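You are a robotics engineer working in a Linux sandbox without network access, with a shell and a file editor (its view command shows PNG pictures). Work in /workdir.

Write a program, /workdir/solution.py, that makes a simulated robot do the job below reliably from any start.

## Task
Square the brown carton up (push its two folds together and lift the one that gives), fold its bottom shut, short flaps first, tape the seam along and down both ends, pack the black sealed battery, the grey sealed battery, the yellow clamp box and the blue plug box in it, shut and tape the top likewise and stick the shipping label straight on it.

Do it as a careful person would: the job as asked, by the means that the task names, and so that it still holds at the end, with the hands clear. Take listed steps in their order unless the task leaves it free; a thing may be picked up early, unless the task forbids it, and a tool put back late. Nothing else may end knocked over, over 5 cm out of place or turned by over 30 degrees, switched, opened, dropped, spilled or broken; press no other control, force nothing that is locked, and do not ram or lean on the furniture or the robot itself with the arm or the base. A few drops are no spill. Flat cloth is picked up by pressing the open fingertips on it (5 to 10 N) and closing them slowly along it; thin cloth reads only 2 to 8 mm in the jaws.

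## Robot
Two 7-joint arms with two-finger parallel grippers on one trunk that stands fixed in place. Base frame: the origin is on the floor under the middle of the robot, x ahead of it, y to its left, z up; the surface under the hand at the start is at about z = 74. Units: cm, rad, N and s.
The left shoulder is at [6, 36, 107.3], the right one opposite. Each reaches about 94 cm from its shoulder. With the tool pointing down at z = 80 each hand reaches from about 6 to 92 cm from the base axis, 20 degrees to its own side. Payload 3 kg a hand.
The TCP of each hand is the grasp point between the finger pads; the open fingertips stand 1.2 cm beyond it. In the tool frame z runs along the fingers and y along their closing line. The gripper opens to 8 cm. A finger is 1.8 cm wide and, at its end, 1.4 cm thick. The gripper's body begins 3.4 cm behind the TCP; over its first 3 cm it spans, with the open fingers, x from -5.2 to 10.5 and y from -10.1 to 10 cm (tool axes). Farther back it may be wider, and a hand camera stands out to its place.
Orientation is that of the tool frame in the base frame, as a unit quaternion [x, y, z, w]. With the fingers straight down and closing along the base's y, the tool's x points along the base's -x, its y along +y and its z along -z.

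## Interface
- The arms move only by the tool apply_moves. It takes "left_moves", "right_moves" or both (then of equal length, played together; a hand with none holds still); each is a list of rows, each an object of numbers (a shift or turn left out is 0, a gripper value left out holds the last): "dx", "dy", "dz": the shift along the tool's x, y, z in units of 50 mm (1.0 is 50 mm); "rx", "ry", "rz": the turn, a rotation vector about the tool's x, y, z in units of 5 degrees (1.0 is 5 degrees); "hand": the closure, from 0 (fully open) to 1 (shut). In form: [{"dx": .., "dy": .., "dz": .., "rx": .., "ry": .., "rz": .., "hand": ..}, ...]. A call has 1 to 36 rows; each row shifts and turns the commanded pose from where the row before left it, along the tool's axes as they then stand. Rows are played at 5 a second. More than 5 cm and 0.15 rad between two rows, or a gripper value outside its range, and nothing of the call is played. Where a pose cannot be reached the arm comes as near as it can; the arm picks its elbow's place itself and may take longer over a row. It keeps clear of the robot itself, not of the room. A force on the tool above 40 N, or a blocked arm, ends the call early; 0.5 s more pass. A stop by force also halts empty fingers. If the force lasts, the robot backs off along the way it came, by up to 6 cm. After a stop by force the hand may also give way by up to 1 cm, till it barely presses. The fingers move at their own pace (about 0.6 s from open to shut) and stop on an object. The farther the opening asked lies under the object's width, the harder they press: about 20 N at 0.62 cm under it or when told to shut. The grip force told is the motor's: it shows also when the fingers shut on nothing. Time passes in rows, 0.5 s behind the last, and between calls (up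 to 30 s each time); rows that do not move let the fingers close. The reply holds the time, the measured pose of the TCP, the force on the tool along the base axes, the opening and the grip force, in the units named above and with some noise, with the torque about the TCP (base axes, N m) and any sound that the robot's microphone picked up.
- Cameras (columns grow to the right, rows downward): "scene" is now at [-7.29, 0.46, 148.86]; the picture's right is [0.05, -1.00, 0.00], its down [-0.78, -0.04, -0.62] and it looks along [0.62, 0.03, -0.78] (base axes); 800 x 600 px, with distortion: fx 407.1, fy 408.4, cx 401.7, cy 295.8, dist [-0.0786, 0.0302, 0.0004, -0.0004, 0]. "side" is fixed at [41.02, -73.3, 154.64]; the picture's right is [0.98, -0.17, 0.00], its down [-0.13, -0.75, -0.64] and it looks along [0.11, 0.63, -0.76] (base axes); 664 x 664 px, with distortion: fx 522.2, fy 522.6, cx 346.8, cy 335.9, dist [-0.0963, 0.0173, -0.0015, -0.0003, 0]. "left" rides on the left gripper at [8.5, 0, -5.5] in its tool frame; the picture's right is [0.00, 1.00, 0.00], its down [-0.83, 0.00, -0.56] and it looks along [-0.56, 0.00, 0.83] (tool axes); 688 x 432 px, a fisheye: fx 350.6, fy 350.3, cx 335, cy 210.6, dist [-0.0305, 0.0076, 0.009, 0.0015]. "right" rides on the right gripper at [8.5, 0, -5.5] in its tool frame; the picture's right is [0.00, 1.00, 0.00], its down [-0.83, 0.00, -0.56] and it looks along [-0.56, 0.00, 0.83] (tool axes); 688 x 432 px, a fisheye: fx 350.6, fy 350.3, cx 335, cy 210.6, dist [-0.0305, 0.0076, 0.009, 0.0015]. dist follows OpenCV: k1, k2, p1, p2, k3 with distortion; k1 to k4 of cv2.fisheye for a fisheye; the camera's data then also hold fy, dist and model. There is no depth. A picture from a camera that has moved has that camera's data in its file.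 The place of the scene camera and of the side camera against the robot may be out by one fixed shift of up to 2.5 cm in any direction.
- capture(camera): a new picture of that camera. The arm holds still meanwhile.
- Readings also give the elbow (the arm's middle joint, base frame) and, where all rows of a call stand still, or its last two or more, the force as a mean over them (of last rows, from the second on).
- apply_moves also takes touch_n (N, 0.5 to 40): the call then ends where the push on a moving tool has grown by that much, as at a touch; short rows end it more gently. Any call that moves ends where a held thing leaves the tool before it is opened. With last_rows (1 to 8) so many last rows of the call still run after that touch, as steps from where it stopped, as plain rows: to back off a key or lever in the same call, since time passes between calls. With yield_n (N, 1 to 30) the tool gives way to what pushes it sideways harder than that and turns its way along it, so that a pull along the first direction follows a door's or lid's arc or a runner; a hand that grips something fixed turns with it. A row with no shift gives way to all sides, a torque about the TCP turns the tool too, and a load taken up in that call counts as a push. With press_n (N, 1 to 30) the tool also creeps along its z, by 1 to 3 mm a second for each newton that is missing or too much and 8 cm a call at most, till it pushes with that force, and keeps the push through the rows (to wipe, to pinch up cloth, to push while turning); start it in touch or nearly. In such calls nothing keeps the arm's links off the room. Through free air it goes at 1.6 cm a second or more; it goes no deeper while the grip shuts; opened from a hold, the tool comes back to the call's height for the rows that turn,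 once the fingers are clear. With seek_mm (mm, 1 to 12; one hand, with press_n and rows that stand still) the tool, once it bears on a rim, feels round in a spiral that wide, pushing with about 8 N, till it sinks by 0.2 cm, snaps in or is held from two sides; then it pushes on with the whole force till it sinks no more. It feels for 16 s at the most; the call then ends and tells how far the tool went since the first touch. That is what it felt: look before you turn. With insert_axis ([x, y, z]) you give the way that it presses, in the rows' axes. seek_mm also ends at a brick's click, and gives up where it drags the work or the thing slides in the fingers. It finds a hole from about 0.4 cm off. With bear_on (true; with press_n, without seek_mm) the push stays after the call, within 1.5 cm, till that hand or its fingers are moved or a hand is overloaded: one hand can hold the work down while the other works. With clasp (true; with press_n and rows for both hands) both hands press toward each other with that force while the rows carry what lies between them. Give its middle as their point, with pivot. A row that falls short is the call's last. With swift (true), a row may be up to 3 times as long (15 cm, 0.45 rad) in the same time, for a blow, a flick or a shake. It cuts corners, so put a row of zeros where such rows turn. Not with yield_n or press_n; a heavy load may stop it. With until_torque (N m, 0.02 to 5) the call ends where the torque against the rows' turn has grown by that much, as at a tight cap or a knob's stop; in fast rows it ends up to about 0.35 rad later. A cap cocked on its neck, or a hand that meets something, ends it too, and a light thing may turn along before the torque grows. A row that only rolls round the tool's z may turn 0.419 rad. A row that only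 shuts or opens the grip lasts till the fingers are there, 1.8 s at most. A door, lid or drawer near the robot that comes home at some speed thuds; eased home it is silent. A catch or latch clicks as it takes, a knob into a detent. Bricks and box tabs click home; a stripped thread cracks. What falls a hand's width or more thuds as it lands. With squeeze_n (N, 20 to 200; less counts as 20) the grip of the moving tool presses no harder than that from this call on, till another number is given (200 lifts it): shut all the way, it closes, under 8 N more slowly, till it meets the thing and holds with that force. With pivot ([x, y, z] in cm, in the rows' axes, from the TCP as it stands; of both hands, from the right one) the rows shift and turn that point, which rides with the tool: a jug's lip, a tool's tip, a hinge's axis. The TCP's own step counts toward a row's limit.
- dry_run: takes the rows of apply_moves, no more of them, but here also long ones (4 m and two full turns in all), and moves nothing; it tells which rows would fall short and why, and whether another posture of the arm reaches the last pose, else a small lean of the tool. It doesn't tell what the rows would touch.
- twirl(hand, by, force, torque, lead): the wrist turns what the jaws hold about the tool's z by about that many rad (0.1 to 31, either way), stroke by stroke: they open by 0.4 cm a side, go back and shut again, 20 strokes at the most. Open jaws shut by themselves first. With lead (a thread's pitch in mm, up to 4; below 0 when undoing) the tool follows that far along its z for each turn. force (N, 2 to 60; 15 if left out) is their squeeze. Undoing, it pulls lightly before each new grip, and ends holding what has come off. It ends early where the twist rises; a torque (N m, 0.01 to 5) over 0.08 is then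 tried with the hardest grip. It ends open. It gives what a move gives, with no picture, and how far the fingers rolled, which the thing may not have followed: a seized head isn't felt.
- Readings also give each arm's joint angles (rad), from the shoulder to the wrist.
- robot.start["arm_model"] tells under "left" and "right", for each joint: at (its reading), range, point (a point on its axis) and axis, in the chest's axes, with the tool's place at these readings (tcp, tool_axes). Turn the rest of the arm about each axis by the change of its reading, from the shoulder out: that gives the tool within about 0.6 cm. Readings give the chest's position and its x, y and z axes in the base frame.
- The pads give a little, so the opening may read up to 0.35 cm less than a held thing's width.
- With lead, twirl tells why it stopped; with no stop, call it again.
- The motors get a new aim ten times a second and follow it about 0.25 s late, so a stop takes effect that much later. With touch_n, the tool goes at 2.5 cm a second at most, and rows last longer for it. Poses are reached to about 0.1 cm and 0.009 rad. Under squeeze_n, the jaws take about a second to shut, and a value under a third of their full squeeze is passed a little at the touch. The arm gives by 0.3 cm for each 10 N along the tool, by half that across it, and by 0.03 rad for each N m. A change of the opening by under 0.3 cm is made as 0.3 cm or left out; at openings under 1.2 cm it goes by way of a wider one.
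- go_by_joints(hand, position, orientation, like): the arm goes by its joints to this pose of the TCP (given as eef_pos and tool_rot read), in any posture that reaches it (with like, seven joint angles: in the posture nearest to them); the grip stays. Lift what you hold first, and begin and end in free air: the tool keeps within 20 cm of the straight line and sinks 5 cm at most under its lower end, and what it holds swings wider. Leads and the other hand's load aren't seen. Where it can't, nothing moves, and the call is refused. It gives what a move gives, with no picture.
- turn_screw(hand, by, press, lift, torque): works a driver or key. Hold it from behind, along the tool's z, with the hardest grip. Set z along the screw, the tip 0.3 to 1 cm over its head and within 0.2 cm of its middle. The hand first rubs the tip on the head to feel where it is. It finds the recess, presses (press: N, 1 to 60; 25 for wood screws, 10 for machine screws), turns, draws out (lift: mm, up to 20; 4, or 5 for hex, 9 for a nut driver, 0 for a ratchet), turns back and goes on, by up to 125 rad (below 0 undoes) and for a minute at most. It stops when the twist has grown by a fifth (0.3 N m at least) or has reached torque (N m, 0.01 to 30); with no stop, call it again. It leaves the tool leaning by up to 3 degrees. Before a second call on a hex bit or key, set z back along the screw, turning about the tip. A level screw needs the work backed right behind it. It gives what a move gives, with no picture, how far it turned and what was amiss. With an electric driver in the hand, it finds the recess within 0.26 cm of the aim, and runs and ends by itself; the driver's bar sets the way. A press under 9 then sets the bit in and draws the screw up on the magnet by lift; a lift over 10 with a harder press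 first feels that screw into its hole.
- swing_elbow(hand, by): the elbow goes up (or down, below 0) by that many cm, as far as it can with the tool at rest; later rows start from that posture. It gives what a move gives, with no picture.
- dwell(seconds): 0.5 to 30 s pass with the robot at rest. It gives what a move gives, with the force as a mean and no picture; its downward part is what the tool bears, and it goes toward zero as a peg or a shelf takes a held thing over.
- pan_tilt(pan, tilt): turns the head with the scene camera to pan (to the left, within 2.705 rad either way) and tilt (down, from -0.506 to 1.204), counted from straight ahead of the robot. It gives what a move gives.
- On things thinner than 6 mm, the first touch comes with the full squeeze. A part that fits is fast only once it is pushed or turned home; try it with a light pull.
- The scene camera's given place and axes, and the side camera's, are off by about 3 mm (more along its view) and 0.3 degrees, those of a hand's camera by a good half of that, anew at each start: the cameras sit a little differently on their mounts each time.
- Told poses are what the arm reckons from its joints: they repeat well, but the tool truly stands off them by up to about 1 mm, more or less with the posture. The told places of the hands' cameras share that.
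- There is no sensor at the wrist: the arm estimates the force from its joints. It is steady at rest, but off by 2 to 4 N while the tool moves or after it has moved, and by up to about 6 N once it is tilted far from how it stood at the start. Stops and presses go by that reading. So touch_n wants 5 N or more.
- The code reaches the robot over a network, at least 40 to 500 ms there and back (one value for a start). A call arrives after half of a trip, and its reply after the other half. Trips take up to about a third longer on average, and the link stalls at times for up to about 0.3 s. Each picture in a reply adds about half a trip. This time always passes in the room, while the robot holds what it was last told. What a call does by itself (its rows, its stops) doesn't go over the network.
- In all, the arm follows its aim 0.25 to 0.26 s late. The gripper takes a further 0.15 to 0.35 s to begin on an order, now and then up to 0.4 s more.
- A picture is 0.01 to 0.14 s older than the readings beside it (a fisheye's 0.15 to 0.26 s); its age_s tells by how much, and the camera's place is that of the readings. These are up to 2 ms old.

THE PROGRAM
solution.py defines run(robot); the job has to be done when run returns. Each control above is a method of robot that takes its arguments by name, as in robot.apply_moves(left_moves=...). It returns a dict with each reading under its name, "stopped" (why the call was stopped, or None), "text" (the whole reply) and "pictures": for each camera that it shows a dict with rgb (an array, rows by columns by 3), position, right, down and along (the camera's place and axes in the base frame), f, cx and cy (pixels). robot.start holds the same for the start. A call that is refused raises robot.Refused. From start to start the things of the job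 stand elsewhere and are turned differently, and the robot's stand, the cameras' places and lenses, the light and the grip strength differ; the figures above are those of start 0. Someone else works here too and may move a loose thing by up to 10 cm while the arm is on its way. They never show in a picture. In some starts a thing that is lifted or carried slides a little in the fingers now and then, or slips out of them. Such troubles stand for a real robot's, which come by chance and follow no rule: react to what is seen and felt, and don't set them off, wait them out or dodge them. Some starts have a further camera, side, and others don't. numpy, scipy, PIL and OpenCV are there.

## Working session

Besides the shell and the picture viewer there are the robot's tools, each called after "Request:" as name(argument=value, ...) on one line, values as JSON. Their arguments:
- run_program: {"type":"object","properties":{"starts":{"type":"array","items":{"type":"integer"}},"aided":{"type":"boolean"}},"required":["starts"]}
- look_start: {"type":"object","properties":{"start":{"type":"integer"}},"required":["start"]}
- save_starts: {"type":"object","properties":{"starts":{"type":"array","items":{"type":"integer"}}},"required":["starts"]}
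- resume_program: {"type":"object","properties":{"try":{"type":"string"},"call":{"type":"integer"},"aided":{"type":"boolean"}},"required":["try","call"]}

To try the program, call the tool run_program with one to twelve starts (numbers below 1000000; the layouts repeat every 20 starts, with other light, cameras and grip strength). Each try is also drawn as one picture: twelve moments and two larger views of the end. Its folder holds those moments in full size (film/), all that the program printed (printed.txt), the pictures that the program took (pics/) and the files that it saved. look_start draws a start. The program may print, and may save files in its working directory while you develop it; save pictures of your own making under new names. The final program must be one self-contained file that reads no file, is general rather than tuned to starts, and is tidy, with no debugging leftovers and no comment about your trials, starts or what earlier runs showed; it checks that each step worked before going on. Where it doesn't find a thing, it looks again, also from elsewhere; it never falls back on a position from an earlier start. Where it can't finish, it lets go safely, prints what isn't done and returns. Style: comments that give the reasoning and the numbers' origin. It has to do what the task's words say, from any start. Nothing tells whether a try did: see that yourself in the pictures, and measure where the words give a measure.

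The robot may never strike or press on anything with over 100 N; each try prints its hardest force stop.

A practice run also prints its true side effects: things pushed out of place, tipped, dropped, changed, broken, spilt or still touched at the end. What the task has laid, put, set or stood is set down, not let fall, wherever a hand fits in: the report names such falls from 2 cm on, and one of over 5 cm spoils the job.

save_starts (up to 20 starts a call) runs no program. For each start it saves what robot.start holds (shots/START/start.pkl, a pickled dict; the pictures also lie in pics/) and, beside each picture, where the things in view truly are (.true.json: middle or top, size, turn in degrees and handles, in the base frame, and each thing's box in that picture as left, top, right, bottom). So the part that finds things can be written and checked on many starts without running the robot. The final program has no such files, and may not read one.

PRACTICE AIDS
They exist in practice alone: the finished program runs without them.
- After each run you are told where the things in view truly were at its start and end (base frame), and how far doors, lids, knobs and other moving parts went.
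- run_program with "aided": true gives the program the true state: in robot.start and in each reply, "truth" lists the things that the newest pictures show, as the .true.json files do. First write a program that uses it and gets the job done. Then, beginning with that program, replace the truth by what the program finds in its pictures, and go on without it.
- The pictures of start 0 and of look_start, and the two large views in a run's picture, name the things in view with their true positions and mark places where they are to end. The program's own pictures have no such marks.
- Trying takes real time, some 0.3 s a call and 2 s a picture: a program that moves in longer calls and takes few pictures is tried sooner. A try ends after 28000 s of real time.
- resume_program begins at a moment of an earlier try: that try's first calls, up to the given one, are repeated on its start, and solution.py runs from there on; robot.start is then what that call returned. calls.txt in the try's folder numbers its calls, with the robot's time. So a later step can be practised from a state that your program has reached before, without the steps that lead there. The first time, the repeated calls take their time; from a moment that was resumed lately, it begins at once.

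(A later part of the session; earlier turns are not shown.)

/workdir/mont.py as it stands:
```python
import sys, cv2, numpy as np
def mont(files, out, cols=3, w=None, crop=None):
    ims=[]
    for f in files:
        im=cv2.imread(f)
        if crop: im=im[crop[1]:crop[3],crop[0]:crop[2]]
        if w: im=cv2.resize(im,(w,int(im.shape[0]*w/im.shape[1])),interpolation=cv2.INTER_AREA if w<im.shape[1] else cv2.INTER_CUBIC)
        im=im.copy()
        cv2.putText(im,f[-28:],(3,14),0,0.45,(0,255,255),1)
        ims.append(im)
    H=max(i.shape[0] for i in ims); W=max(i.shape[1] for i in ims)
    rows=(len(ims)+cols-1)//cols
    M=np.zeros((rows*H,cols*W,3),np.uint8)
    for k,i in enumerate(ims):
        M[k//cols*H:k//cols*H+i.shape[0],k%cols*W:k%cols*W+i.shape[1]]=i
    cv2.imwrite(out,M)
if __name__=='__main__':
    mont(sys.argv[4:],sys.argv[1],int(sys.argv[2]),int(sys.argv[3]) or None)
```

```bash
cd /workdir && ./lq 095_start36 150 | grep -E "PIC|find_item" | tail -14;  cd runs/095_start36/pics; python3 /workdir/mont.py /workdir/v/a.png 2 900 339_left.png 341_scene.png; sed -n 1,300p /workdir/p2_vision.py
```

```text
 638.8 still_ther:275 PIC ['left']
 653.4 covered:1075 PIC ['left']
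 656.8 look_aroun:138 PIC ['scene']
       > find_item ('grey sealed battery', (102.8, -39.0, 116.4 deg), (9.7, 2.5, 5.2), '[74.0, 30.6, 75.2] 142.0 t90')
 671.6 watch:133 PIC ['left']
 671.6 watch:133 PIC ['right']
 698.7 watch:133 PIC ['left']
 698.7 watch:133 PIC ['scene']
 701.9 covered:1075 PIC ['left']
 719.0 watch:133 PIC ['left']
 719.0 watch:133 PIC ['right']
 747.6 watch:133 PIC ['left']
 747.6 watch:133 PIC ['scene']
 750.7 covered:1075 PIC ['left']


# ------------------------------------------------------------------------------ pictures

CAMERA_AT = V(8.5, 0, -5.5)         # a hand's camera and its line of sight, in the tool's axes
CAMERA_ALONG = V(-0.5625, 0, 0.8268)


def look_pose(eye, target, back):
    """The pose from which a hand's camera at `eye` looks at `target`, the tool's x toward `back`."""
    axes = frame(target - eye, back) @ frame(CAMERA_ALONG, X).T
    return put(eye, axes, CAMERA_AT)


def ramp(value, zero, one):
    return np.clip((value - zero) / (one - zero), 0, 1)


def sample(image, uv):
    uv = np.asarray(uv, np.float32)
    return cv2.remap(image, uv[..., 0], uv[..., 1], cv2.INTER_LINEAR)


class View:
    """A picture with its camera. Colours are logarithms of ratios to the table's light grey,
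    which takes out the camera's exposure and colour cast."""

    def __init__(self, data, shift=V(0, 0, 0), hand=None):
        self.eye = V(*data['position']) + shift
        self.axes = np.array([data['right'], data['down'], data['along']], float)
        self.focal = V(data['f'], data.get('fy', data['f']))
        self.middle = V(data['cx'], data['cy'])
        self.fisheye = data.get('model') == 'fisheye'
        self.dist = V(*data.get('dist', [0] * 5))
        rgb = cv2.GaussianBlur(np.asarray(data['rgb'], np.float32), (0, 0), 0.8)
        self.size = rgb.shape[1::-1]
        grid = np.dstack(np.meshgrid(np.arange(1.5, self.size[0], 4), np.arange(1.5, self.size[1], 4)))
        rays = self.rays(grid).reshape(*grid.shape[:2], 3)
        seen = self.past_fingers(rays, *hand) if hand else np.ones(grid.shape[:2], bool)
        seen &= sample(rgb, grid).max(2) > 6            # a fisheye's corners are black
        self.seen = cv2.resize(seen.astype(np.float32), self.size)
        log = np.log(rgb + 4)                           # the 4 keeps dark pixels from running wild
        log -= self.table_colour(sample(log, grid), rays, seen)
        self.rgb = np.exp(log)
        self.light = log.mean(2)
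        self.red, self.yellow = log[..., 0] - log[..., 1], log[..., 1] - log[..., 2]
        self.maps = {}

    def project(self, points):
        c = (np.asarray(points, float) - self.eye) @ self.axes.T
        k = self.dist
        if self.fisheye:
            r = np.hypot(c[..., 0], c[..., 1]) + 1e-9
            t = np.minimum(np.arctan2(r, c[..., 2]), 1.5)
            xy = c[..., :2] * (t * (1 + k[0] * t**2 + k[1] * t**4 + k[2] * t**6 + k[3] * t**8) / r)[..., None]
        else:
            x, y = np.moveaxis(np.clip(c[..., :2] / np.maximum(c[..., 2:], 1e-3), -1.6, 1.6), -1, 0)
            r2 = x * x + y * y
            gain = 1 + k[0] * r2 + k[1] * r2**2 + k[4] * r2**3
            xy = np.stack([x * gain + 2 * k[2] * x * y + k[3] * (r2 + 2 * x * x),
                           y * gain + k[2] * (r2 + 2 * y * y) + 2 * k[3] * x * y], -1)
        return xy * self.focal + self.middle

    def rays(self, uv):
        lens = np.array([[self.focal[0], 0, self.middle[0]], [0, self.focal[1], self.middle[1]], [0, 0, 1]])
        undo = cv2.fisheye.undistortPoints if self.fisheye else cv2.undistortPoints
        flat = undo(np.asarray(uv, float).reshape(-1, 1, 2), lens, self.dist).reshape(-1, 2)
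        return np.c_[flat, np.ones(len(flat))] @ self.axes

    @staticmethod
    def past_fingers(rays, axes, gap):
        """Which rays miss the hand's own fingers, whose near faces lie at x = 0.9 (1.3 with a margin)."""
        d = rays @ axes
        far = (1.3 - CAMERA_AT[0]) / np.minimum(d[..., 0], -1e-6)
        y, z = far * d[..., 1], CAMERA_AT[2] + far * d[..., 2]
        return (z > 1.7) | ((z > -1.8) & (np.abs(y) < 0.75 * (gap / 2 - 0.5)))

    def table_colour(self, log, rays, seen):
        """The colour of the lighter half of the nearly grey pixels where the table should be."""
        spot = self.eye + rays * ((TABLE - self.eye[2]) / np.minimum(rays[..., 2:], -1e-6))
        grey = seen & (np.abs(np.diff(log, axis=2) + 0.04).max(2) < 0.14)
        there = grey & (np.abs(spot[..., 0] - 65) < 30) & (np.abs(spot[..., 1]) < 52)
        pixels = log[there if there.sum() > 200 else grey if grey.sum() > 50 else seen]
        return np.median(pixels[pixels.mean(1) >= np.median(pixels.mean(1))], axis=0)

    def darkness(self):
        """How much darker than the table each pixel is, soft shadows left out.

        Things end at sharp edges and shadows fade slowly (under 1.2 % a pixel), so the picture is
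        summed up again from its steep slopes alone: Poisson's equation, solved by a cosine transform.
        """
        steep = ramp(np.hypot(*np.gradient(cv2.GaussianBlur(self.light, (0, 0), 1.2))), 0.008, 0.016)
        sources = waves = 0
        for axis, count in enumerate(steep.shape):
            slope = np.diff(self.light, axis=axis) * np.maximum(np.delete(steep, 0, axis), np.delete(steep, -1, axis))
            sources = sources + np.diff(slope, axis=axis, prepend=0, append=0)
            waves = waves + np.expand_dims(2 * np.cos(np.pi * np.arange(count) / count) - 2, 1 - axis)
        waves[0, 0] = np.inf                            # the mean is free
        flat = fft.idctn(fft.dctn(sources) / waves).astype(np.float32)
        small, light, red, yellow = (cv2.resize(m, None, fx=0.125, fy=0.125, interpolation=cv2.INTER_AREA)
                                     for m in (flat, self.light, self.red, self.yellow))
        bare = (np.abs(red) < 0.05) & (np.abs(yellow) < 0.04) & (light > -0.6) & (light < 0.2)
        for _ in range(3):
            weight = bare.astype(np.float32) + 1e-4
            level = cv2.GaussianBlur(np.where(bare, small, small - light) * weight, (0, 0), 4) / cv2.GaussianBlur(weight, (0, 0), 4)
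            bare &= small > level - 0.08
        return cv2.resize(level, self.size) - flat

    def colour(self, kind):
        """Two maps from 0 to 1: how much a pixel is of that colour, and one that drops at its edge.

        Against the table (red over green, green over blue) card reads (0.2, 0.3), tape
        (0.4, 0.6), the yellow box (0.2, 1.0), the blue one (-0.4, -0.6) and the gun (0.7, 0);
        in brightness the grey battery reads -0.3 to -0.8 and the black one -0.8 to -1.5.
        """
        if kind not in self.maps:
            red, yellow = self.red, self.yellow
            warm, off_brown = 0.55 * red + 0.83 * yellow, np.abs(0.83 * red - 0.55 * yellow)
            grey = np.maximum(ramp(np.hypot(red, yellow + 0.06), 0.26, 0.16), ramp(red - np.abs(yellow), 0.2, 0.4))
            edge = None
            if kind == 'brown':
                area = ramp(warm, 0.10, 0.26) * ramp(off_brown, 0.30, 0.18)
            elif kind == 'yellow':
                area = ramp(yellow - red, 0.25, 0.55)
            elif kind == 'blue':
                area = ramp(-red - yellow, 0.2, 0.5)
            elif kind == 'red':
                area = ramp(red - np.abs(yellow), 0.15, 0.42)
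            elif kind == 'cream':
                area = ramp(yellow, 0.0, 0.035) * ramp(self.light, -1.3, -0.9)
            elif kind == 'white':
                area = ramp(self.light, -0.9, -0.2) * ramp(np.abs(warm), 0.28, 0.12)
            else:
                dark = self.darkness()
                if kind == 'black':
                    area, edge = grey * ramp(dark, 0.55, 0.85), grey * ramp(dark, 0, 0.75)
                else:
                    area, edge = grey * ramp(dark, 0.10, 0.24) * ramp(dark, 1.2, 0.9), grey * ramp(dark, 0, 0.4)
            self.maps[kind] = area.astype(np.float32), (area if edge is None else edge).astype(np.float32)
        return self.maps[kind]

    def share(self, kind, points):
        """The part of these points that shows the colour; nan where they can't be seen."""
        uv = self.project(np.reshape(points, (1, -1, 3)))
        seen = sample(self.seen, uv) > 0.9
        return float(sample(self.colour(kind)[0], uv)[seen].mean()) if seen.mean() > 0.3 else math.nan


# ------------------------------------------------------------------------------ fitting shapes
# A shape is an array of flat four-sided faces. It is first slid over the coloured area of the
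# pictures, then its outline is drawn onto their edges.

def face(corner, a, b):
    return [corner, corner + a, corner + a + b, corner + b]


def block(low, high):
    low, high = V(*low), V(*high)
    sides = np.diag(high - low)
    return np.array([face(start, sign * sides[k - 1], sign * sides[k - 2])
                     for k in range(3) for start, sign in ((low, 1), (high, -1))])


def disc(middle, radius):
    rim = [middle + radius * heading(a) for a in range(0, 360, 15)]
    return np.array([[rim[k], rim[k + 1], rim[-k - 2], rim[-k - 1]] for k in range(11)])


def overlap(views, kind, faces):
    """The area (cm2) that the shape covers in the right colour, less that in a wrong one."""
    t = np.arange(3)[:, None] / 3
    rims = (faces[:, :, None] * (1 - t) + np.roll(faces, -1, 1)[:, :, None] * t).reshape(len(faces), -1, 3)
    total = 0.0
    for view in views:
        uv = view.project(rims)
        low = np.clip(uv.min((0, 1)), 0, view.size).astype(int)
        high = np.clip(uv.max((0, 1)) + 2, 0, view.size).astype(int)
        if (high - low).min() < 2:
            continue
        mask = np.zeros((high - low)[::-1], np.uint8)
        for rim in np.round((uv - low) * 8).astype(np.int32):
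            cv2.fillPoly(mask, [rim], 1, shift=3)
        if ('vote', kind) not in view.maps:
            view.maps['vote', kind] = (2 * view.colour(kind)[0] - 1) * view.seen
        votes = view.maps['vote', kind][low[1]:high[1], low[0]:high[0]]
        pixel = np.linalg.norm(faces.mean((0, 1)) - view.eye) / view.focal[0]
        total += cv2.mean(votes, mask)[0] * cv2.countNonZero(mask) * pixel**2
    return total


def climb(worth, start, steps, halvings=3):
    """Pattern search for the greatest worth."""
    best, steps = V(*start), V(*steps)
    most = worth(best)
    for _ in range(halvings + 1):
        for _ in range(12):
            before = most
            for change in np.diag(steps)[steps > 0]:
                for trial in (best + change, best - change):
                    value = worth(trial)
                    if value > most:
                        best, most = trial, value
                        break
            if most == before:
                break
        steps = steps / 2
    return best, most


def outline(view, faces, spacing=5.0):
    """Points on the shape's silhouette: face, corner, part of the edge, and outward normal in the picture."""
    ends = np.roll(faces, -1, 1)
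    counts = np.clip(np.linalg.norm(view.project(ends) - view.project(faces), axis=2) / spacing, 1, 40).astype(int)
    which, corner = np.divmod(np.repeat(np.arange(counts.size), counts.ravel()), 4)
    part = np.concatenate([(np.arange(n) + 0.5) / n for n in counts.ravel()])[:, None]
    along = ends[which, corner] - faces[which, corner]
    points = faces[which, corner] + part * along
    sight = points - view.eye
    across = np.cross(along, sight)
    across *= (np.linalg.norm(sight, axis=1) / view.focal[0] / (np.linalg.norm(across, axis=1) + 1e-9))[:, None]
    fences = np.cross(faces - view.eye, ends - view.eye).reshape(-1, 3)

    def covered(rays):
        side = (rays @ fences.T).reshape(len(rays), -1, 4)
        return ((side > 0).all(2) | (side < 0).all(2)).any(1)

    ahead, behind = covered(sight + 0.7 * across), covered(sight - 0.7 * across)
    uv = view.project(points)
    tangent = view.project(points + 0.01 * along) - uv
    normal = tangent[:, ::-1] * (1, -1) / (np.linalg.norm(tangent, axis=1, keepdims=True) + 1e-9)
    outward = view.project(points + across * np.where(behind, 1, -1)[:, None]) - uv
    normal *= np.sign((normal * outward).sum(1))[:, None]
    keep = (ahead != behind) & (sample(view.seen, uv[None])[0] > 0.99)
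    return which[keep], corner[keep], part[keep], normal[keep]


def on_edges(faces, which, corner, part):
    return faces[which, corner] * (1 - part) + faces[which, (corner + 1) % 4] * part


def find_edges(view, kind, uv, normal, reach):
    """How far along each normal (px) the colour ends at a sharp edge; nan where it doesn't."""
    offsets = np.arange(-reach - 3, reach + 3.1, 0.5)
    line = uv[:, None] + normal[:, None] * offsets[:, None]
    rgb, inside = sample(view.rgb, line), sample(view.colour(kind)[1], line)
    sharp = np.linalg.norm(rgb[:, 7:-3] - rgb[:, 3:-7], axis=2) / (np.linalg.norm(rgb[:, 5:-5], axis=2) + 0.5)
    drop = inside[:, :-10] - inside[:, 10:]
    offsets = offsets[5:-5]
    good = (drop > (0.15 if kind in ('grey', 'black') else 0.35)) & (sample(view.seen, line)[:, 5:-5] > 0.99)
    rows = np.arange(len(uv))
    best = (sharp * drop * good * np.exp(-(offsets / (1.5 * reach))**2))[:, 1:-1].argmax(1) + 1
    before, peak, after = (np.linalg.norm(rgb[rows, best + k + 7] - rgb[rows, best + k + 3], axis=1) for k in (-1, 0, 1))
    fine = np.clip((after - before) / np.maximum(4 * peak - 2 * before - 2 * after, 1e-6), -1.5, 1.5)
    return np.where(good[rows, best] & (sharp[rows, best] > 0.035), offsets[best] + 0.5 * fine, np.nan)


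def refine(views, kind, shape, start, spread, reaches=(1.2, 0.8, 0.5, 0.35)):
    """Least squares on the outline. `spread` tells how far each number may be off its start.

    Returns the numbers, and the part of the outline that lies on an edge within 0.3 cm.
    """
    start, spread = V(*start), V(*spread)
    best, support = start.copy(), 0.0
    for reach in reaches:
        faces, marks = shape(best), []
        for view in views:
            *where, normal = outline(view, faces)
            if len(normal):
                pixel = np.linalg.norm(faces.mean((0, 1)) - view.eye) / view.focal[0]
                uv = view.project(on_edges(faces, *where))
                found = find_edges(view, kind, uv, normal, int(np.clip(reach / pixel, 3, 30)))
                marks.append((view, where, normal, (uv * normal).sum(1) + found, pixel))
        if not marks:
            return start, 0.0

        def misses(numbers):
            moved = shape(numbers)
            return np.concatenate([((view.project(on_edges(moved, *where)) * normal).sum(1) - edge) * pixel
                                   for view, where, normal, edge, pixel in marks])

        miss = misses(best)
        hit = ~np.isnan(miss)
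        slope = np.column_stack([(misses(best + 0.01 * change) - miss)[hit] * 100 for change in np.diag(spread)])
        step = np.zeros(len(best))
        for scale in (reach, reach / 2, reach / 3):
            # Neighbouring points share their errors, so each counts as if it were 0.4 cm off.
            weight = 1 / (1 + ((miss[hit] + slope @ step) / scale)**2)**2 / 0.4**2
            step = np.linalg.solve(slope.T @ (slope * weight[:, None]) + np.eye(len(best)),
                                   -slope.T @ (weight * miss[hit]) - (best - start) / spread)
        best = best + step * spread
        support = float((np.abs(miss[hit] + slope @ step) < 0.3).sum() / max(len(miss), 12))
    return best, support


def standing(faces):
    """A rigid shape as a function of x, y and yaw."""
    return lambda numbers: Place(*numbers[:3]).point(faces)


def match(views, kind, faces, starts, steps=(1.6, 1.6, 16)):
```

View /workdir/v/a.png

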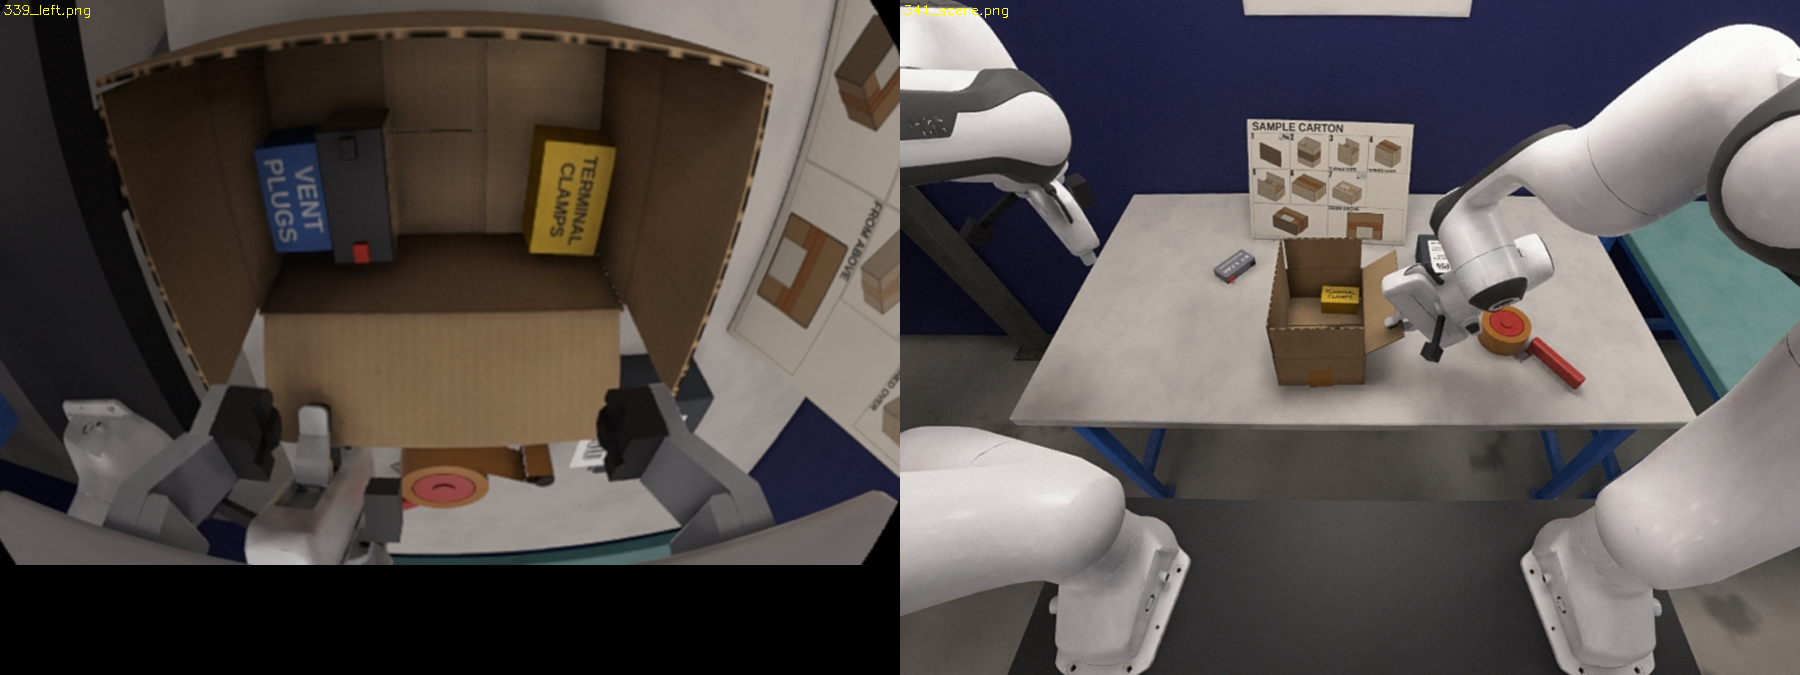

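```bash
cd /workdir && sed -n 1033,1202p p3_job.py; sed -n 500,520p p2_vision.py; grep -rhoE "stopped in row [0-9]+ \([a-z ]+\): [^']*" runs/0[6-9]*/printed.txt | sed -E 's/[0-9]+/N/g' | cut -c1-260| sort | uniq -c | sort -rn | head -12; cat dbg.py
```

```text
    def put_in(self, item, end, lean, opening):
        arms, (long, wide, high) = self.arms, item.size

        def inside(x, height, lean=0, y=PACK_Y):
            return self.box(V(x, y, height), rot(Y, -lean) @ frame(-Z, Y))

        # As far toward the end as the hand's body (10.3 to each side, 3.4 up) stays 0.4 cm off the wall.
        x = end * (11.6 - 10.3 * cos(lean) + 3.4 * sin(lean))
        down = FLOOR + (high - GRIP_DEPTH) * cos(lean) + wide / 2 * sin(lean)
        above, low = FLOOR + high + TERMINALS + 2, 4.1
        # The item passes the right wall's edge with 1 cm to spare; only then does the camera need room at the left flap.
        entry, passed = long / 2 - 7.5, self.crease + high - GRIP_DEPTH - 0.6
        if not self.carry(item, inside(0, 27, y=entry)):
            return
        if not arms.go(left=[inside(0, passed, y=entry), inside(0, passed - 1, y=-3.2), inside(0, 11, y=-3.2),
                             inside(end * 0.8, above + 1.5)], step=2, may_stop=True):
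            arms.go(left=[inside(x, down + 2, end * lean), inside(x, down - 0.05, end * lean)], step=0.4, turn=3, touch_n=12)
        if arms.pose('left')[0][2] > TABLE + down + 1.6 and self.still_holds(item):
            raise Trouble('the %s does not go into the carton' % item.name)
        del self.put_back['left']
        if not self.holds(item):
            return
        # Opening slowly lets a leaning item settle onto its base.
        arms.go(left=[(*arms.aim['left'], gap) for gap in np.linspace(wide, min(OPEN, wide + (3 if lean else 1)), 4)])
        arms.go(left=[inside(x, above + 0.6, end * lean), inside(-end * 0.9, above)], step=1, turn=5)
        if opening is not None:
            arms.jaws(0, 'left')
            if lean > 10:
                arms.go(left=inside(-end * 0.9, low), step=0.5, touch_n=12)
            else:       # it stands too near the middle for upright fingers to get behind it
                arms.go(left=[inside(-end * 3.1, above - 0.4, -end * 20), inside(-end * 3.1, low + 1.1, -end * 20),
                              inside(-end, low + 0.7)], step=0.5, turn=4, touch_n=15)
            blocked = arms.go(left=inside(end * 1.3, low, -4 if lean > 10 else 0), step=0.5, turn=4, touch_n=20)
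            if opening and not blocked:
                arms.go(left=[(*arms.aim['left'], gap) for gap in np.linspace(0.8, opening, 10)])
                arms.jaws(4, 'left')
        arms.go(left=[inside(0, above), inside(0, 11, y=-3.3), inside(0, 27, y=-3.3)], step=3)

    def covered(self):
        """The area (cm2) in the carton where no card shows from above, at the height of the goods' tops."""
        self.arms.travel(27, OPEN, left=self.box(V(0, 1, 27), frame(-Z, Y)))
        grid = [(x, y, 4.5) for x in np.arange(-11.5, 11.6, 0.5) for y in np.arange(-8, 8.1, 0.5)]
        return (1 - self.view('left').share('brown', self.box.point(grid))) * len(grid) / 4

    def pack_item(self, before, name, end, lean, opening):
        """Takes the area that was covered before, and returns the one that is covered with the item in."""
        for _ in range(5):
            local, item = self.pick(name), self.items[name]
            if abs(local[1][2, 0]) > 0.1:                   # taken at a slant, it would not go in upright
                self.set_aside(name, local, self.kept_free())
                continue
            self.put_in(item, end, lean, opening)
            covered = self.covered()
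            if covered - before > 0.4 * item.size[0] * min(item.size[1:]):
                del self.items[name]
                return covered
            self.find_item(name)
        raise Trouble('the %s could not be packed' % name)

    def pack(self):
        """The right hand holds its flap out of the way, and the carton with it, while the left one packs."""
        self.spread_flap(52)
        self.see_box((0, -52, 0, 0))
        self.flaps = SPREAD
        covered = self.covered()
        for name, *how in PACKING:
            if name in self.items:
                covered = self.pack_item(covered, name, *how)
        self.release_flap(52)

    # -------------------------------------------------------------------------- labelling

    @staticmethod
    def on_label_end(place, deg, gap, lean, lift=0.0):
        """The inner finger's pad at the label's near end, while that end is bent up by `deg`.

        The end stands 3.8 cm out over the feeder's lip. The place is that of the label's middle.
        """
        axes = frame(slant(X, lean), -Y)
        across = X * cos(lean) + Z * sin(lean)
        return (*place(V(-1.9 - 3.8 * cos(deg), 0, 3.8 * sin(deg) + lift) + gap / 2 * across + 0.4 * axes[:, 2], axes), gap)

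    def take_label(self):
        arms = self.arms
        for _ in range(4):
            arms.travel(24, OPEN, right=look_pose(self.label.point((-9, -3, 30)), self.label.point((0, 0, LABEL_HIGH)), -X - Y))
            view, before = self.view('right'), self.label
            place, fit = see_label([view], [(before.x, before.y, before.yaw)])
            self.label = place if fit > 0.55 else self.find('label', lambda view: search_label(view, on_table(self.edges)), view)
            if fit > 0.55 and place.apart(before) < 3:
                break
        else:
            raise Trouble('the label was not seen clearly')

        def end(deg, gap, lean=27):
            return self.on_label_end(self.label, deg, gap, lean, LABEL_HIGH)

        # One finger lifts the free end while the other hovers over the label; then they close on it.
        # The hand leans less at first, or its body would brush the tape gun.
        forward, level = self.label.axes[:, 0], end(0, 5.7, 20)
        arms.travel(16, 5.7, right=shifted(level, 4 * Z - 3 * forward))
        arms.go(right=[shifted(level, -3 * forward), shifted(level, 0.1 * forward)], step=1)
        arms.go(right=[shifted(end(*point), 0.1 * forward) for point in ((15, 5.7, 23), (30, 5.7, 27))], step=0.5)
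        arms.go(right=[end(*point) for point in ((33, 4.6), (40, 3.2), (50, 2.2), (58, 1.2), (63, 0.3), (63, 0), (63, 0))])
        arms.jaws(0, 'right', squeeze_n=40)
        held = arms.aim['right']
        arms.go(right=[shifted(held, ahead * forward + up * Z) for ahead, up in ((1, 2), (2, 5), (2, 9), (0, 14))], step=1.2)
        bed = cloud(((-1, -3, LABEL_HIGH), (5, 3, LABEL_HIGH)))
        if self.view('right').share('white', self.label.point(bed)) > 0.6:
            raise Trouble('the label is still on its feeder')

    def stick_label(self):
        arms, top = self.arms, self.crease + 1.5 * BOARD
        self.park()
        self.attempt(self.take_label, self.see_box)
        place = Place(*self.box.point(LABEL_AT)[:2], self.box.yaw)

        def hanging(x, high, lean):
            return place(V(x, 0, top + high), frame(slant(X, lean), -Y))

        # The far end touches first, and the rest is rolled down from it.
        arms.go(right=hanging(1, 13, 40), step=3)
        arms.go(right=[hanging(0, 8, 40), hanging(-2.5, 5.5, 35), hanging(-3.5, 3.3, 27)], step=1)
        arms.go(right=[self.on_label_end(place, *point, top) for point in
                       ((63, 1.5, 24), (63, 3, 19), (60, 4.5, 14), (56, 6, 9), (52, 7.5, 4), (48, 7.5, 0), (42, 7.5, -4))])
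        arms.go(right=self.on_label_end(place, 33, 7.5, -4, top), step=0.2)
        # The outer finger presses the label down at its far end, in its middle and at its near end.
        pressing = arms.aim['right']
        for back in (0, 3.8, 7.5):
            spot = shifted(pressing, -back * place.axes[:, 0])
            if back:
                arms.go(right=[shifted(arms.aim['right'], 0.7 * Z), shifted(spot, 0.5 * Z)], step=0.5)
            arms.go(right=shifted(spot, -1.0 * Z), step=0.15, touch_n=10)
        arms.go(right=hanging(0, 14, 0), step=3)
        views = self.watch(self.box.point(top * Z))
        (_, _, yaw), fit = refine(views, 'white', standing(LABEL + top * Z), (place.x, place.y, place.yaw), (2, 2, 15),
                                  (2, 1.2, 0.8, 0.5, 0.35))
        LOG('# label', yaw - place.yaw, fit)
        if fit < 0.5 or abs(yaw - place.yaw) > 6:
            raise Trouble('the label is not seen to lie flat and straight on the carton')

    # -------------------------------------------------------------------------- the whole

    def steps(self):
        def step(work, look_again):
            return lambda: self.attempt(work, look_again)

        return [('finding the things', self.survey),
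                ('squaring the carton up', step(self.square, self.see_table)),
                ('standing it up', self.stand_up),
                ('folding the bottom', self.fold_bottom),
                ('taping the bottom', self.tape),
                ('turning the carton over', self.turn_upright),
                ('packing it', step(self.pack, self.see_box)),
                ('folding the top', self.fold),
                ('taping the top', self.tape),
                ('sticking the label on', self.stick_label)]


def run(robot):
    job = Job(robot)
    steps = job.steps()
    for done, (_, step) in enumerate(steps):
        try:
            step()
        except (Trouble, robot.Refused) as why:
            job.let_go()
            print('Stopped: %s. Not done: %s.' % (why, ', '.join(name for name, _ in steps[done:])))
            return
    job.park()
def hidden_by(view, faces, margin):
    """The cells of the plan that this shape hides from the view."""
    points = faces.reshape(-1, 3)
    shadow = view.eye + (points - view.eye) * ((TABLE - view.eye[2]) / (points[:, 2:] - view.eye[2]))
    return footprint(shadow, margin)


def footprint(points, margin=0.0):
    """The cells of the plan within `margin` of the points' convex hull."""
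    cells = (np.reshape(points, (-1, 3))[:, 1::-1] - (PLAN_Y[0], PLAN_X[0])) * 2
    mask = np.ones(PLAN.shape[:2], np.uint8)
    cv2.fillConvexPoly(mask, cv2.convexHull(np.round(cells).astype(np.int32)), 0)
    return cv2.distanceTransform(mask, cv2.DIST_L2, 5) <= 2 * margin


def search_leaflet(view, edges):
    """The instruction card stands at the back of the table, cream against the table and the wall."""
    shape = standing(LEAFLET)
    starts = [(x, y, 0) for x in np.arange(55, edges[1] - 10, 8) for y in np.arange(edges[2] + 20, edges[3] - 19, 10)]
    starts.sort(key=lambda start: -overlap([view], 'cream', shape(start)))
    return match([view], 'cream', LEAFLET, starts[:3], (4, 4, 8))
      1 stopped in row N (right hand): the held thing left the tool; the commanded pose is now the measured one. Not done: taping the bottom, turning the carton over, packing it, folding the top, taping the top, sticking the label on.
      1 stopped in row N (right hand): the held thing left the tool; the commanded pose is now the measured one
      1 stopped in row N (right hand): the force on the tool passed its limit at N N (the readings are from after the stop); the commanded pose is now the measured one. Not done: taping the bottom, turning the carton over, packing it, folding the top, taping the top, 
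      1 stopped in row N (right hand): the force on the tool passed its limit at N N (the readings are from after the stop); the commanded pose is now the measured one
      1 stopped in row N (left hand): the held thing left the tool; the commanded pose is now the measured one. Not done: packing it, folding the top, taping the top, sticking the label on.
      1 stopped in row N (left hand): the arm was blocked (hand on something outside); the commanded pose is now the measured one


# ===== practice-only logging =====
import sys as _sys, json as _json, time as _time, traceback as _tb
_log = open('log.txt', 'w')
def LOG(*a): print(*a, file=_log, flush=True)
_T = {}; _W = ['']
JOINTS = True
_J0 = solid.__code__.co_firstlineno - 6
def _carton():
    o = []
    for n, v in _T.items():
        if n == 'brown carton inside': o.append('B%s/%d' % (v['top'], v['yaw']))
        elif n == 'brown carton' and abs(v['tilt'] - 90) > 1: o.append('C%s/%d/t%d' % (v['centre'], v['yaw'], v['tilt']))
        elif n.endswith('flap') and 1.5 <= abs(v['now']) and abs(v['now'] - 90) > 1.5: o.append('%s=%d' % (''.join(w[:1] if w != 'back' else 'k' for w in n.split()[2:4]), round(v['now'])))
        elif n == 'red tape gun' and any(w in _W[0] for w in ('gun', 'run_tape', 'experi', 'feel')): o.append('G%s/%d/t%d' % (v['centre'], v['yaw'], v['tilt']) if _job[0].arms.gap('right') > 3 else 'Gh%s/%d/t%d' % (np.round((v['centre'] - _job[0].arms.pose('right')[0]) @ _job[0].arms.pose('right')[1] + V(2.8, -1.83, 0), 1).tolist(), v['yaw'], v['tilt']))
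        elif n in GOODS and 'put_in' in _W[0] and v['centre'][1] < 20: o.append('%s%s/%d/t%d' % (n[:3], v['centre'], v['yaw'], v['tilt']))
        elif n.endswith('left wall'): o.append('w=%d' % v['now'])
    return ' '.join(sorted(o)).replace(', ', ',')
def _where():
    f = _sys._getframe(2)
    while f.f_code.co_name in ('go', 'one', 'travel', 'jaws', 'bear', 'wait', 'take', 'view', 'unwind', '<listcomp>', '<dictcomp>'): f = f.f_back
    return '%s:%d' % (f.f_code.co_name[:10], f.f_lineno - _J0)
_take = Arms.take
_prev = ''
_moved = [HANDS]
_go = Arms.go
def go(self, left=None, right=None, **k):
    _moved[0] = [h for h, w in zip(HANDS, (left, right)) if w is not None]
    try: return _go(self, left, right, **k)
    finally: _moved[0] = HANDS
Arms.go = go
def _logged(self, reply):
    _take(self, reply)
    if reply.get('truth') is not None:
        _T.clear(); _T.update({t['name']: t for t in reply['truth']})
    if reply.get('pictures'):
        LOG('%6.1f %s PIC %s' % (self.now['time_s'], _where(), list(reply['pictures'])))
        with open('pics.jsonl', 'a') as f: f.write(_json.dumps(dict(t=reply.get('time_s'), at=_where(), cam=list(reply['pictures']), truth=reply.get('truth'), gap={h: self.gap(h) for h in HANDS}, state=_dump(_job[0]))) + '\n')
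        return reply
    global _prev
    _W[0] = _where(); c = _carton(); c, _prev = ('' if c == _prev else c), c
    L = self.now; r = lambda v: '[' + ','.join('%.0f' % x for x in v) + ']'; q = lambda v: '[' + ','.join('%.1f' % x for x in v) + ']'
    short = [k[:12] + str(reply[k]) for k in reply if 'out of reach' in k]
    LOG('%6.1f' % L['time_s'], _where(), *['%s%s F%s g%.1f%s' % (h[0].upper(), q(L[h + '_eef_pos']), r(L[h + '_force']), L[h + '_finger_gap'], '/%dN' % L[h + '_finger_force'] if L[h + '_finger_force'] > 5 and L[h + '_finger_gap'] > 1 else '') for h in HANDS if h in _moved[0]], c,
        *(['J' + ''.join(q(L[h + '_joint angles']) for h in HANDS if h in _moved[0])] if JOINTS and {_sys._getframe(k).f_code.co_name for k in (1, 2, 3)} & {'travel', 'unwind', 'run_tape', 'end_tape', 'return_gun'} or short else []), reply.get('heard') or '', ('!! ' + reply['stopped'][11:130].replace('the force on the tool changed by as much as was asked', 'TOUCH').split('; the comm')[0]) if reply.get('stopped') else '', *short)
    return reply
Arms.take = _logged
def _dump(o):
    if isinstance(o, Job): return {k: _dump(v) for k, v in vars(o).items() if k not in ('robot', 'arms', 'put_back')}
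    if isinstance(o, Place): return ['#P', float(o.x), float(o.y), float(o.yaw), o.side]
    if isinstance(o, Item): return ['#I', o.name, _dump(o.place), list(o.size)]
    if isinstance(o, np.ndarray): return ['#A', o.tolist()]
    if isinstance(o, dict): return {k: _dump(v) for k, v in o.items()}
    if isinstance(o, (list, tuple)): return [_dump(v) for v in o]
    return o.item() if isinstance(o, np.generic) else o
def _load(o):
    if isinstance(o, dict): return {k: _load(v) for k, v in o.items()}
    if isinstance(o, list) and o and o[0] == '#P': return Place(*o[1:])
    if isinstance(o, list) and o and o[0] == '#I': return Item(o[1], _load(o[2]), tuple(o[3]))
    if isinstance(o, list) and o and o[0] == '#A': return np.array(o[1])
    if isinstance(o, list): return [_load(v) for v in o]
    return o
def _tr(n):
    t = _T.get(n); return t and '%s %s t%s' % (t.get('centre') or t.get('top'), t['yaw'], t.get('tilt'))
def _wrap(owner, name, show):
    f = getattr(owner, name) if owner else globals()[name]
    def g(*a, **k):
        r = f(*a, **k); LOG('       >', name, show(r, *a)); return r
    setattr(owner, name, g) if owner else globals().__setitem__(name, g)
_wrap(Job, 'see_flat', lambda r, j: (j.flat, _tr('brown carton')))
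_wrap(Job, 'covered', lambda r, j: round(r))
_wrap(Job, 'gun_in_hand', lambda r, j: np.round(r, 1))
_wrap(Job, 'taped', lambda r, j: r)
_lg = Job.let_go
def _let_go(j):
    e = _sys.exc_info()[1]; e and LOG('TROUBLE', repr(e)[:120], [f.name + ':' + str(f.lineno - _J0) for f in _tb.extract_tb(e.__traceback__)][-4:]); _lg(j)
Job.let_go = _let_go
_wrap(Job, 'see_tube', lambda r, j: (j.flat, round(j.opened), _tr('brown carton'), _carton()))
_wrap(Job, 'see_box', lambda r, j, *a: (j.box, np.round(j.flaps), _carton()))
_wrap(Job, 'still_there', lambda r, j, n: (r, n, j.items[n].place, j.items[n].size, _tr(n)))
_wrap(Job, 'find_item', lambda r, j, n, *a: (n, j.items[n].place, j.items[n].size, _tr(n)))
_wrap(Job, 'choose_station', lambda r, j: (j.station, j.start))
_wrap(Job, 'find_gun', lambda r, j, *a: (j.gun, j.gun.side, _tr('red tape gun')))
_wrap(Job, 'take_gun', lambda r, j: (j.gun, _tr('red tape gun')))
_wrap(Job, 'take_label', lambda r, j: (j.label, _tr('shipping label')))
_wrap(Job, 'feel', lambda r, j, *a: (np.round(r[0], 2), r[1], np.round(j.roller_at(), 2)))
_wrap(Job, 'put_in', lambda r, j, i, *a: (i.name, _tr(i.name)))
_wrap(Arms, 'reaches', lambda r, a, h, w: (r, np.round(w[-1][0]), np.round(w[-1][1][:, 2], 1)))
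_refine = refine
def refine(*a, **k):
    r = _refine(*a, **k)
    if _sys._getframe(1).f_code.co_name in ('see_box', 'see_tube', 'survey'): LOG('       > refine', np.round(r[0], 1), 'fit %.2f' % r[1])
    return r
_job = [None]
_steps = Job.steps
def _all_steps(self):
    _job[0] = self
    if RESUME: vars(self).update(_load(RESUME['state']))
    def logged(k, name, step):
        def go():
            LOG('=== STEP', k, name)
            with open('steps.jsonl', 'a') as f: f.write(_json.dumps(dict(step=k, t=self.arms.now['time_s'], state=_dump(self))) + '\n')
            try: step()
            except BaseException as e:
                LOG('FAILED', repr(e), ''.join(_tb.format_tb(e.__traceback__)[-3:]) if not isinstance(e, Trouble) else [f.name + ':' + str(f.lineno) for f in _tb.extract_tb(e.__traceback__)]); raise
        return name, go
    return [logged(k, *s) for k, s in enumerate(_steps(self))][RESUME['step'] if RESUME else 0:LAST + 1]
Job.steps = _all_steps
```

```bash
cd /workdir && ./lq 095_start39 175 | grep -B8 -A16 "605.9 put_in" | cut -c1-190; echo; ./lq 095_start9 175 | grep -B3 -A8 "556.2 put_in"; echo;  ./lq 095_start9 200 | grep -B5 "TROUBLE Trouble('a pose" | cut -c1-230; ./lq 095_start39 200 | grep -B5 "TROUBLE Trouble('a pose" | cut -c1-230
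```

```text
 585.3 still_ther:275 PIC ['left']
       > still_there (np.True_, 'yellow clamp box', (53.0, 50.2, 179.5 deg), (8.5, 5.0, 4.0), '[53.3, 50.1, 76.0] -1.0 t0')
 587.5 pick:303 L[53.0,50.1,81.9] F[0,-0,-0] g7.4 C[51.5,15.7,79.8]/0/t92 w=88
 590.2 pick:304 L[53.0,50.1,77.5] F[-0,-1,0] g7.4
 592.4 pick:305 L[53.0,50.2,77.5] F[-0,-1,0] g5.0/21N R[44.0,-7.1,88.5] F[2,-2,1] g0.3
 594.2 pick:307 L[53.0,50.1,85.5] F[0,-2,-2] g5.0/20N
 599.0 carry:321 L[51.9,3.7,100.7] F[0,-2,-1] g5.0/20N C[51.5,15.8,80.0]/0/t92 w=88
 602.2 put_in:1047 L[52.7,4.5,82.6] F[-1,-3,-2] g5.0/20N C[51.5,15.8,79.9]/0/t92 yel[52.7,4.1,81.1]/-91/t0
 605.9 put_in:1049 L[54.1,4.1,79.0] F[1,-0,-0] g5.0/20N C[51.4,15.7,80.1]/0/t93 yel[54.4,3.8,77.5]/-90/t9  !! row 13 (left hand): the arm was blocked
 607.6 put_in:1056 L[54.2,4.1,79.0] F[1,-0,1] g8.0 C[51.5,15.7,80.1]/0/t93 yel[54.5,3.7,76.9]/-91/t7
 609.6 put_in:1057 L[51.0,4.5,81.2] F[2,-2,2] g8.0 C[51.0,16.1,80.4]/1/t94 w=88 yel[54.2,4.2,77.0]/-90/t7
 613.9 put_in:1059 L[50.9,4.5,81.2] F[1,-4,-2] g0.0 R[44.0,-7.1,88.5] F[2,1,-1] g0.3 C[51.2,15.9,80.3]/1/t94 w=88 yel[54.4,4.1,76.9]/-90/t7
 617.9 put_in:1063 L[50.8,4.6,78.7] F[-2,-3,0] g0.0 w=88 yel[54.8,3.5,76.7]/-90/t4
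 619.7 put_in:1065 L[53.1,4.5,78.1] F[-4,-4,4] g0.0 w=88 yel[57.0,3.4,76.7]/-93/t1
 624.2 put_in:1067 L[53.1,4.5,78.2] F[-4,-3,1] g8.0 w=88 yel[61.0,3.2,76.8]/-93/t1
 626.8 put_in:1068 L[53.2,4.5,78.2] F[-2,-2,1] g4.0 R[44.0,-7.2,88.5] F[3,-2,-0] g0.3 w=88 yel[61.0,3.2,76.8]/-93/t1
 629.8 put_in:1069 L[51.6,4.1,101.0] F[1,0,0] g4.0 C[48.9,17.4,80.9]/7/t96 w=88 yel[58.9,10.9,77.6]/-80/t6 thud
       > put_in ('yellow clamp box', '[58.9, 10.9, 77.6] -80.0 t6')
 631.8 covered:1073 L[51.6,8.3,100.9] F[-1,-2,1] g8.0 C[48.9,17.4,81.0]/7/t96 w=88
 631.8 covered:1075 PIC ['left']
       > covered 48
       > reaches (True, array([62., 50., 78.]), array([ 0.,  0., -1.]))
 636.9 pick:297 L[62.0,50.1,88.9] F[-1,-3,-0] g8.0
 636.9 still_ther:275 PIC ['left']
       > still_there (np.True_, 'blue plug box', (61.9, 50.1, 0.1 deg), (8.0, 4.5, 4.5), '[62.3, 50.0, 76.2] -180.0 t0')

 545.1 pick:307 L[73.2,32.9,85.5] F[1,1,-2] g5.0/20N C[51.7,16.9,80.4]/0/t94 w=88
 549.5 carry:321 L[52.0,4.5,100.8] F[0,0,-1] g5.0/21N C[51.7,16.9,80.4]/0/t94 w=88
 552.6 put_in:1047 L[52.9,5.2,82.5] F[0,1,0] g5.0/20N C[51.5,17.0,80.5]/0/t94 yel[52.9,5.2,81.1]/90/t0
 556.2 put_in:1049 L[54.3,4.8,79.0] F[0,2,-1] g5.0/21N C[51.5,16.9,80.7]/0/t95 yel[54.5,4.8,77.6]/90/t9  !! row 13 (left hand): the arm was blocked
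 558.0 put_in:1056 L[54.3,4.8,79.0] F[0,1,1] g8.0 C[51.5,16.9,80.7]/0/t95 yel[54.6,4.7,77.0]/89/t8
 559.9 put_in:1057 L[51.1,5.2,81.2] F[1,0,0] g8.0 C[51.4,17.0,80.5]/1/t94 w=88 yel[54.6,4.7,77.0]/90/t8
 561.6 put_in:1059 L[51.1,5.2,81.2] F[1,-0,0] g0.0 R[44.0,-6.2,88.6] F[-1,0,1] g0.3 C[51.4,16.9,80.5]/1/t94 w=88 yel[54.6,4.7,77.0]/90/t8
 565.8 put_in:1063 L[51.1,5.2,78.7] F[1,-1,0] g0.0 C[51.5,16.9,80.3]/0/t94 w=88 yel[55.0,4.6,77.0]/90/t5
 567.5 put_in:1065 L[53.4,5.2,78.2] F[-3,-1,6] g0.0 C[51.5,16.9,79.8]/0/t92 w=88 yel[57.3,4.3,76.8]/86/t2
 573.3 put_in:1067 L[53.3,5.1,78.3] F[-2,-2,0] g7.9 C[51.6,16.8,80.0]/0/t92 w=88 yel[61.2,4.1,76.9]/88/t3
 574.9 put_in:1068 L[53.5,5.2,78.3] F[0,-1,0] g4.0 R[44.0,-6.2,88.6] F[1,1,2] g0.3 C[51.6,16.8,80.0]/0/t93 w=88 yel[61.2,4.1,76.9]/88/t3
 577.6 put_in:1069 L[51.9,4.8,101.0] F[1,0,-1] g4.0 C[51.5,16.8,80.0]/0/t92 w=88 yel[61.2,4.1,76.9]/89/t2

       > find_gun ((38.2, -34.4, 39.5 deg), 1, '[38.0, -34.2, 76.9] 39.0 t0')
 868.0 see_gun:807 R[33.8,-40.3,96.7] F[-0,0,-1] g8.0 G[38.0,-34.2,76.9]/39/t0
 868.0 see_gun:809 PIC ['right']
 871.9 take_gun:828 R[35.0,-38.7,81.0] F[1,1,-1] g5.5
 872.9 take_gun:829 R[35.0,-38.8,80.9] F[0,0,-0] g5.5    right hand orow 1 (row 1: joint 4 at its end (1 is at the shoulder); short by 0.4 cm and 0.0 rad)
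TROUBLE Trouble('a pose is out of reach') ['g:1271', 'take_gun:829', 'go:1232', 'go:-563']
--
 893.1 park:121 R[42.0,-42.0,110.0] F[0,0,-1] g8.0
 895.0 see_gun:807 R[33.8,-40.3,96.6] F[-0,1,-0] g8.0 G[38.0,-34.2,76.9]/39/t0
 895.0 see_gun:809 PIC ['right']
 899.2 take_gun:828 R[35.1,-38.8,81.0] F[-0,1,1] g5.5
 900.4 take_gun:829 R[35.1,-38.8,80.9] F[0,-0,1] g5.5    right hand orow 1 (row 1: joint 4 at its end (1 is at the shoulder); short by 0.4 cm and 0.0 rad)
TROUBLE Trouble('a pose is out of reach') ['g:1271', 'take_gun:829', 'go:1232', 'go:-563']
  37.5 pick:297 L[35.1,32.4,89.8] F[0,-1,1] g8.0 C[38.3,12.3,74.2]/-77/t0 w=2
  37.5 still_ther:275 PIC ['left']
       > still_there (np.True_, 'grey sealed battery', (34.3, 32.7, -5.5 deg), (9.7, 2.5, 5.2), '[34.8, 32.5, 76.9] 175.0 t0')
  39.8 pick:303 L[34.3,32.6,83.2] F[0,-1,2] g4.9
  41.6 pick:304 L[34.3,32.6,81.3] F[-1,-1,1] g4.9    left hand ourow 5 (row 5: the arm would meet the robot's body; short by 0.4 cm and 0.0 rad)
TROUBLE Trouble('a pose is out of reach') ['clear_way:439', 'pick:304', 'go:1232', 'go:-563']
```

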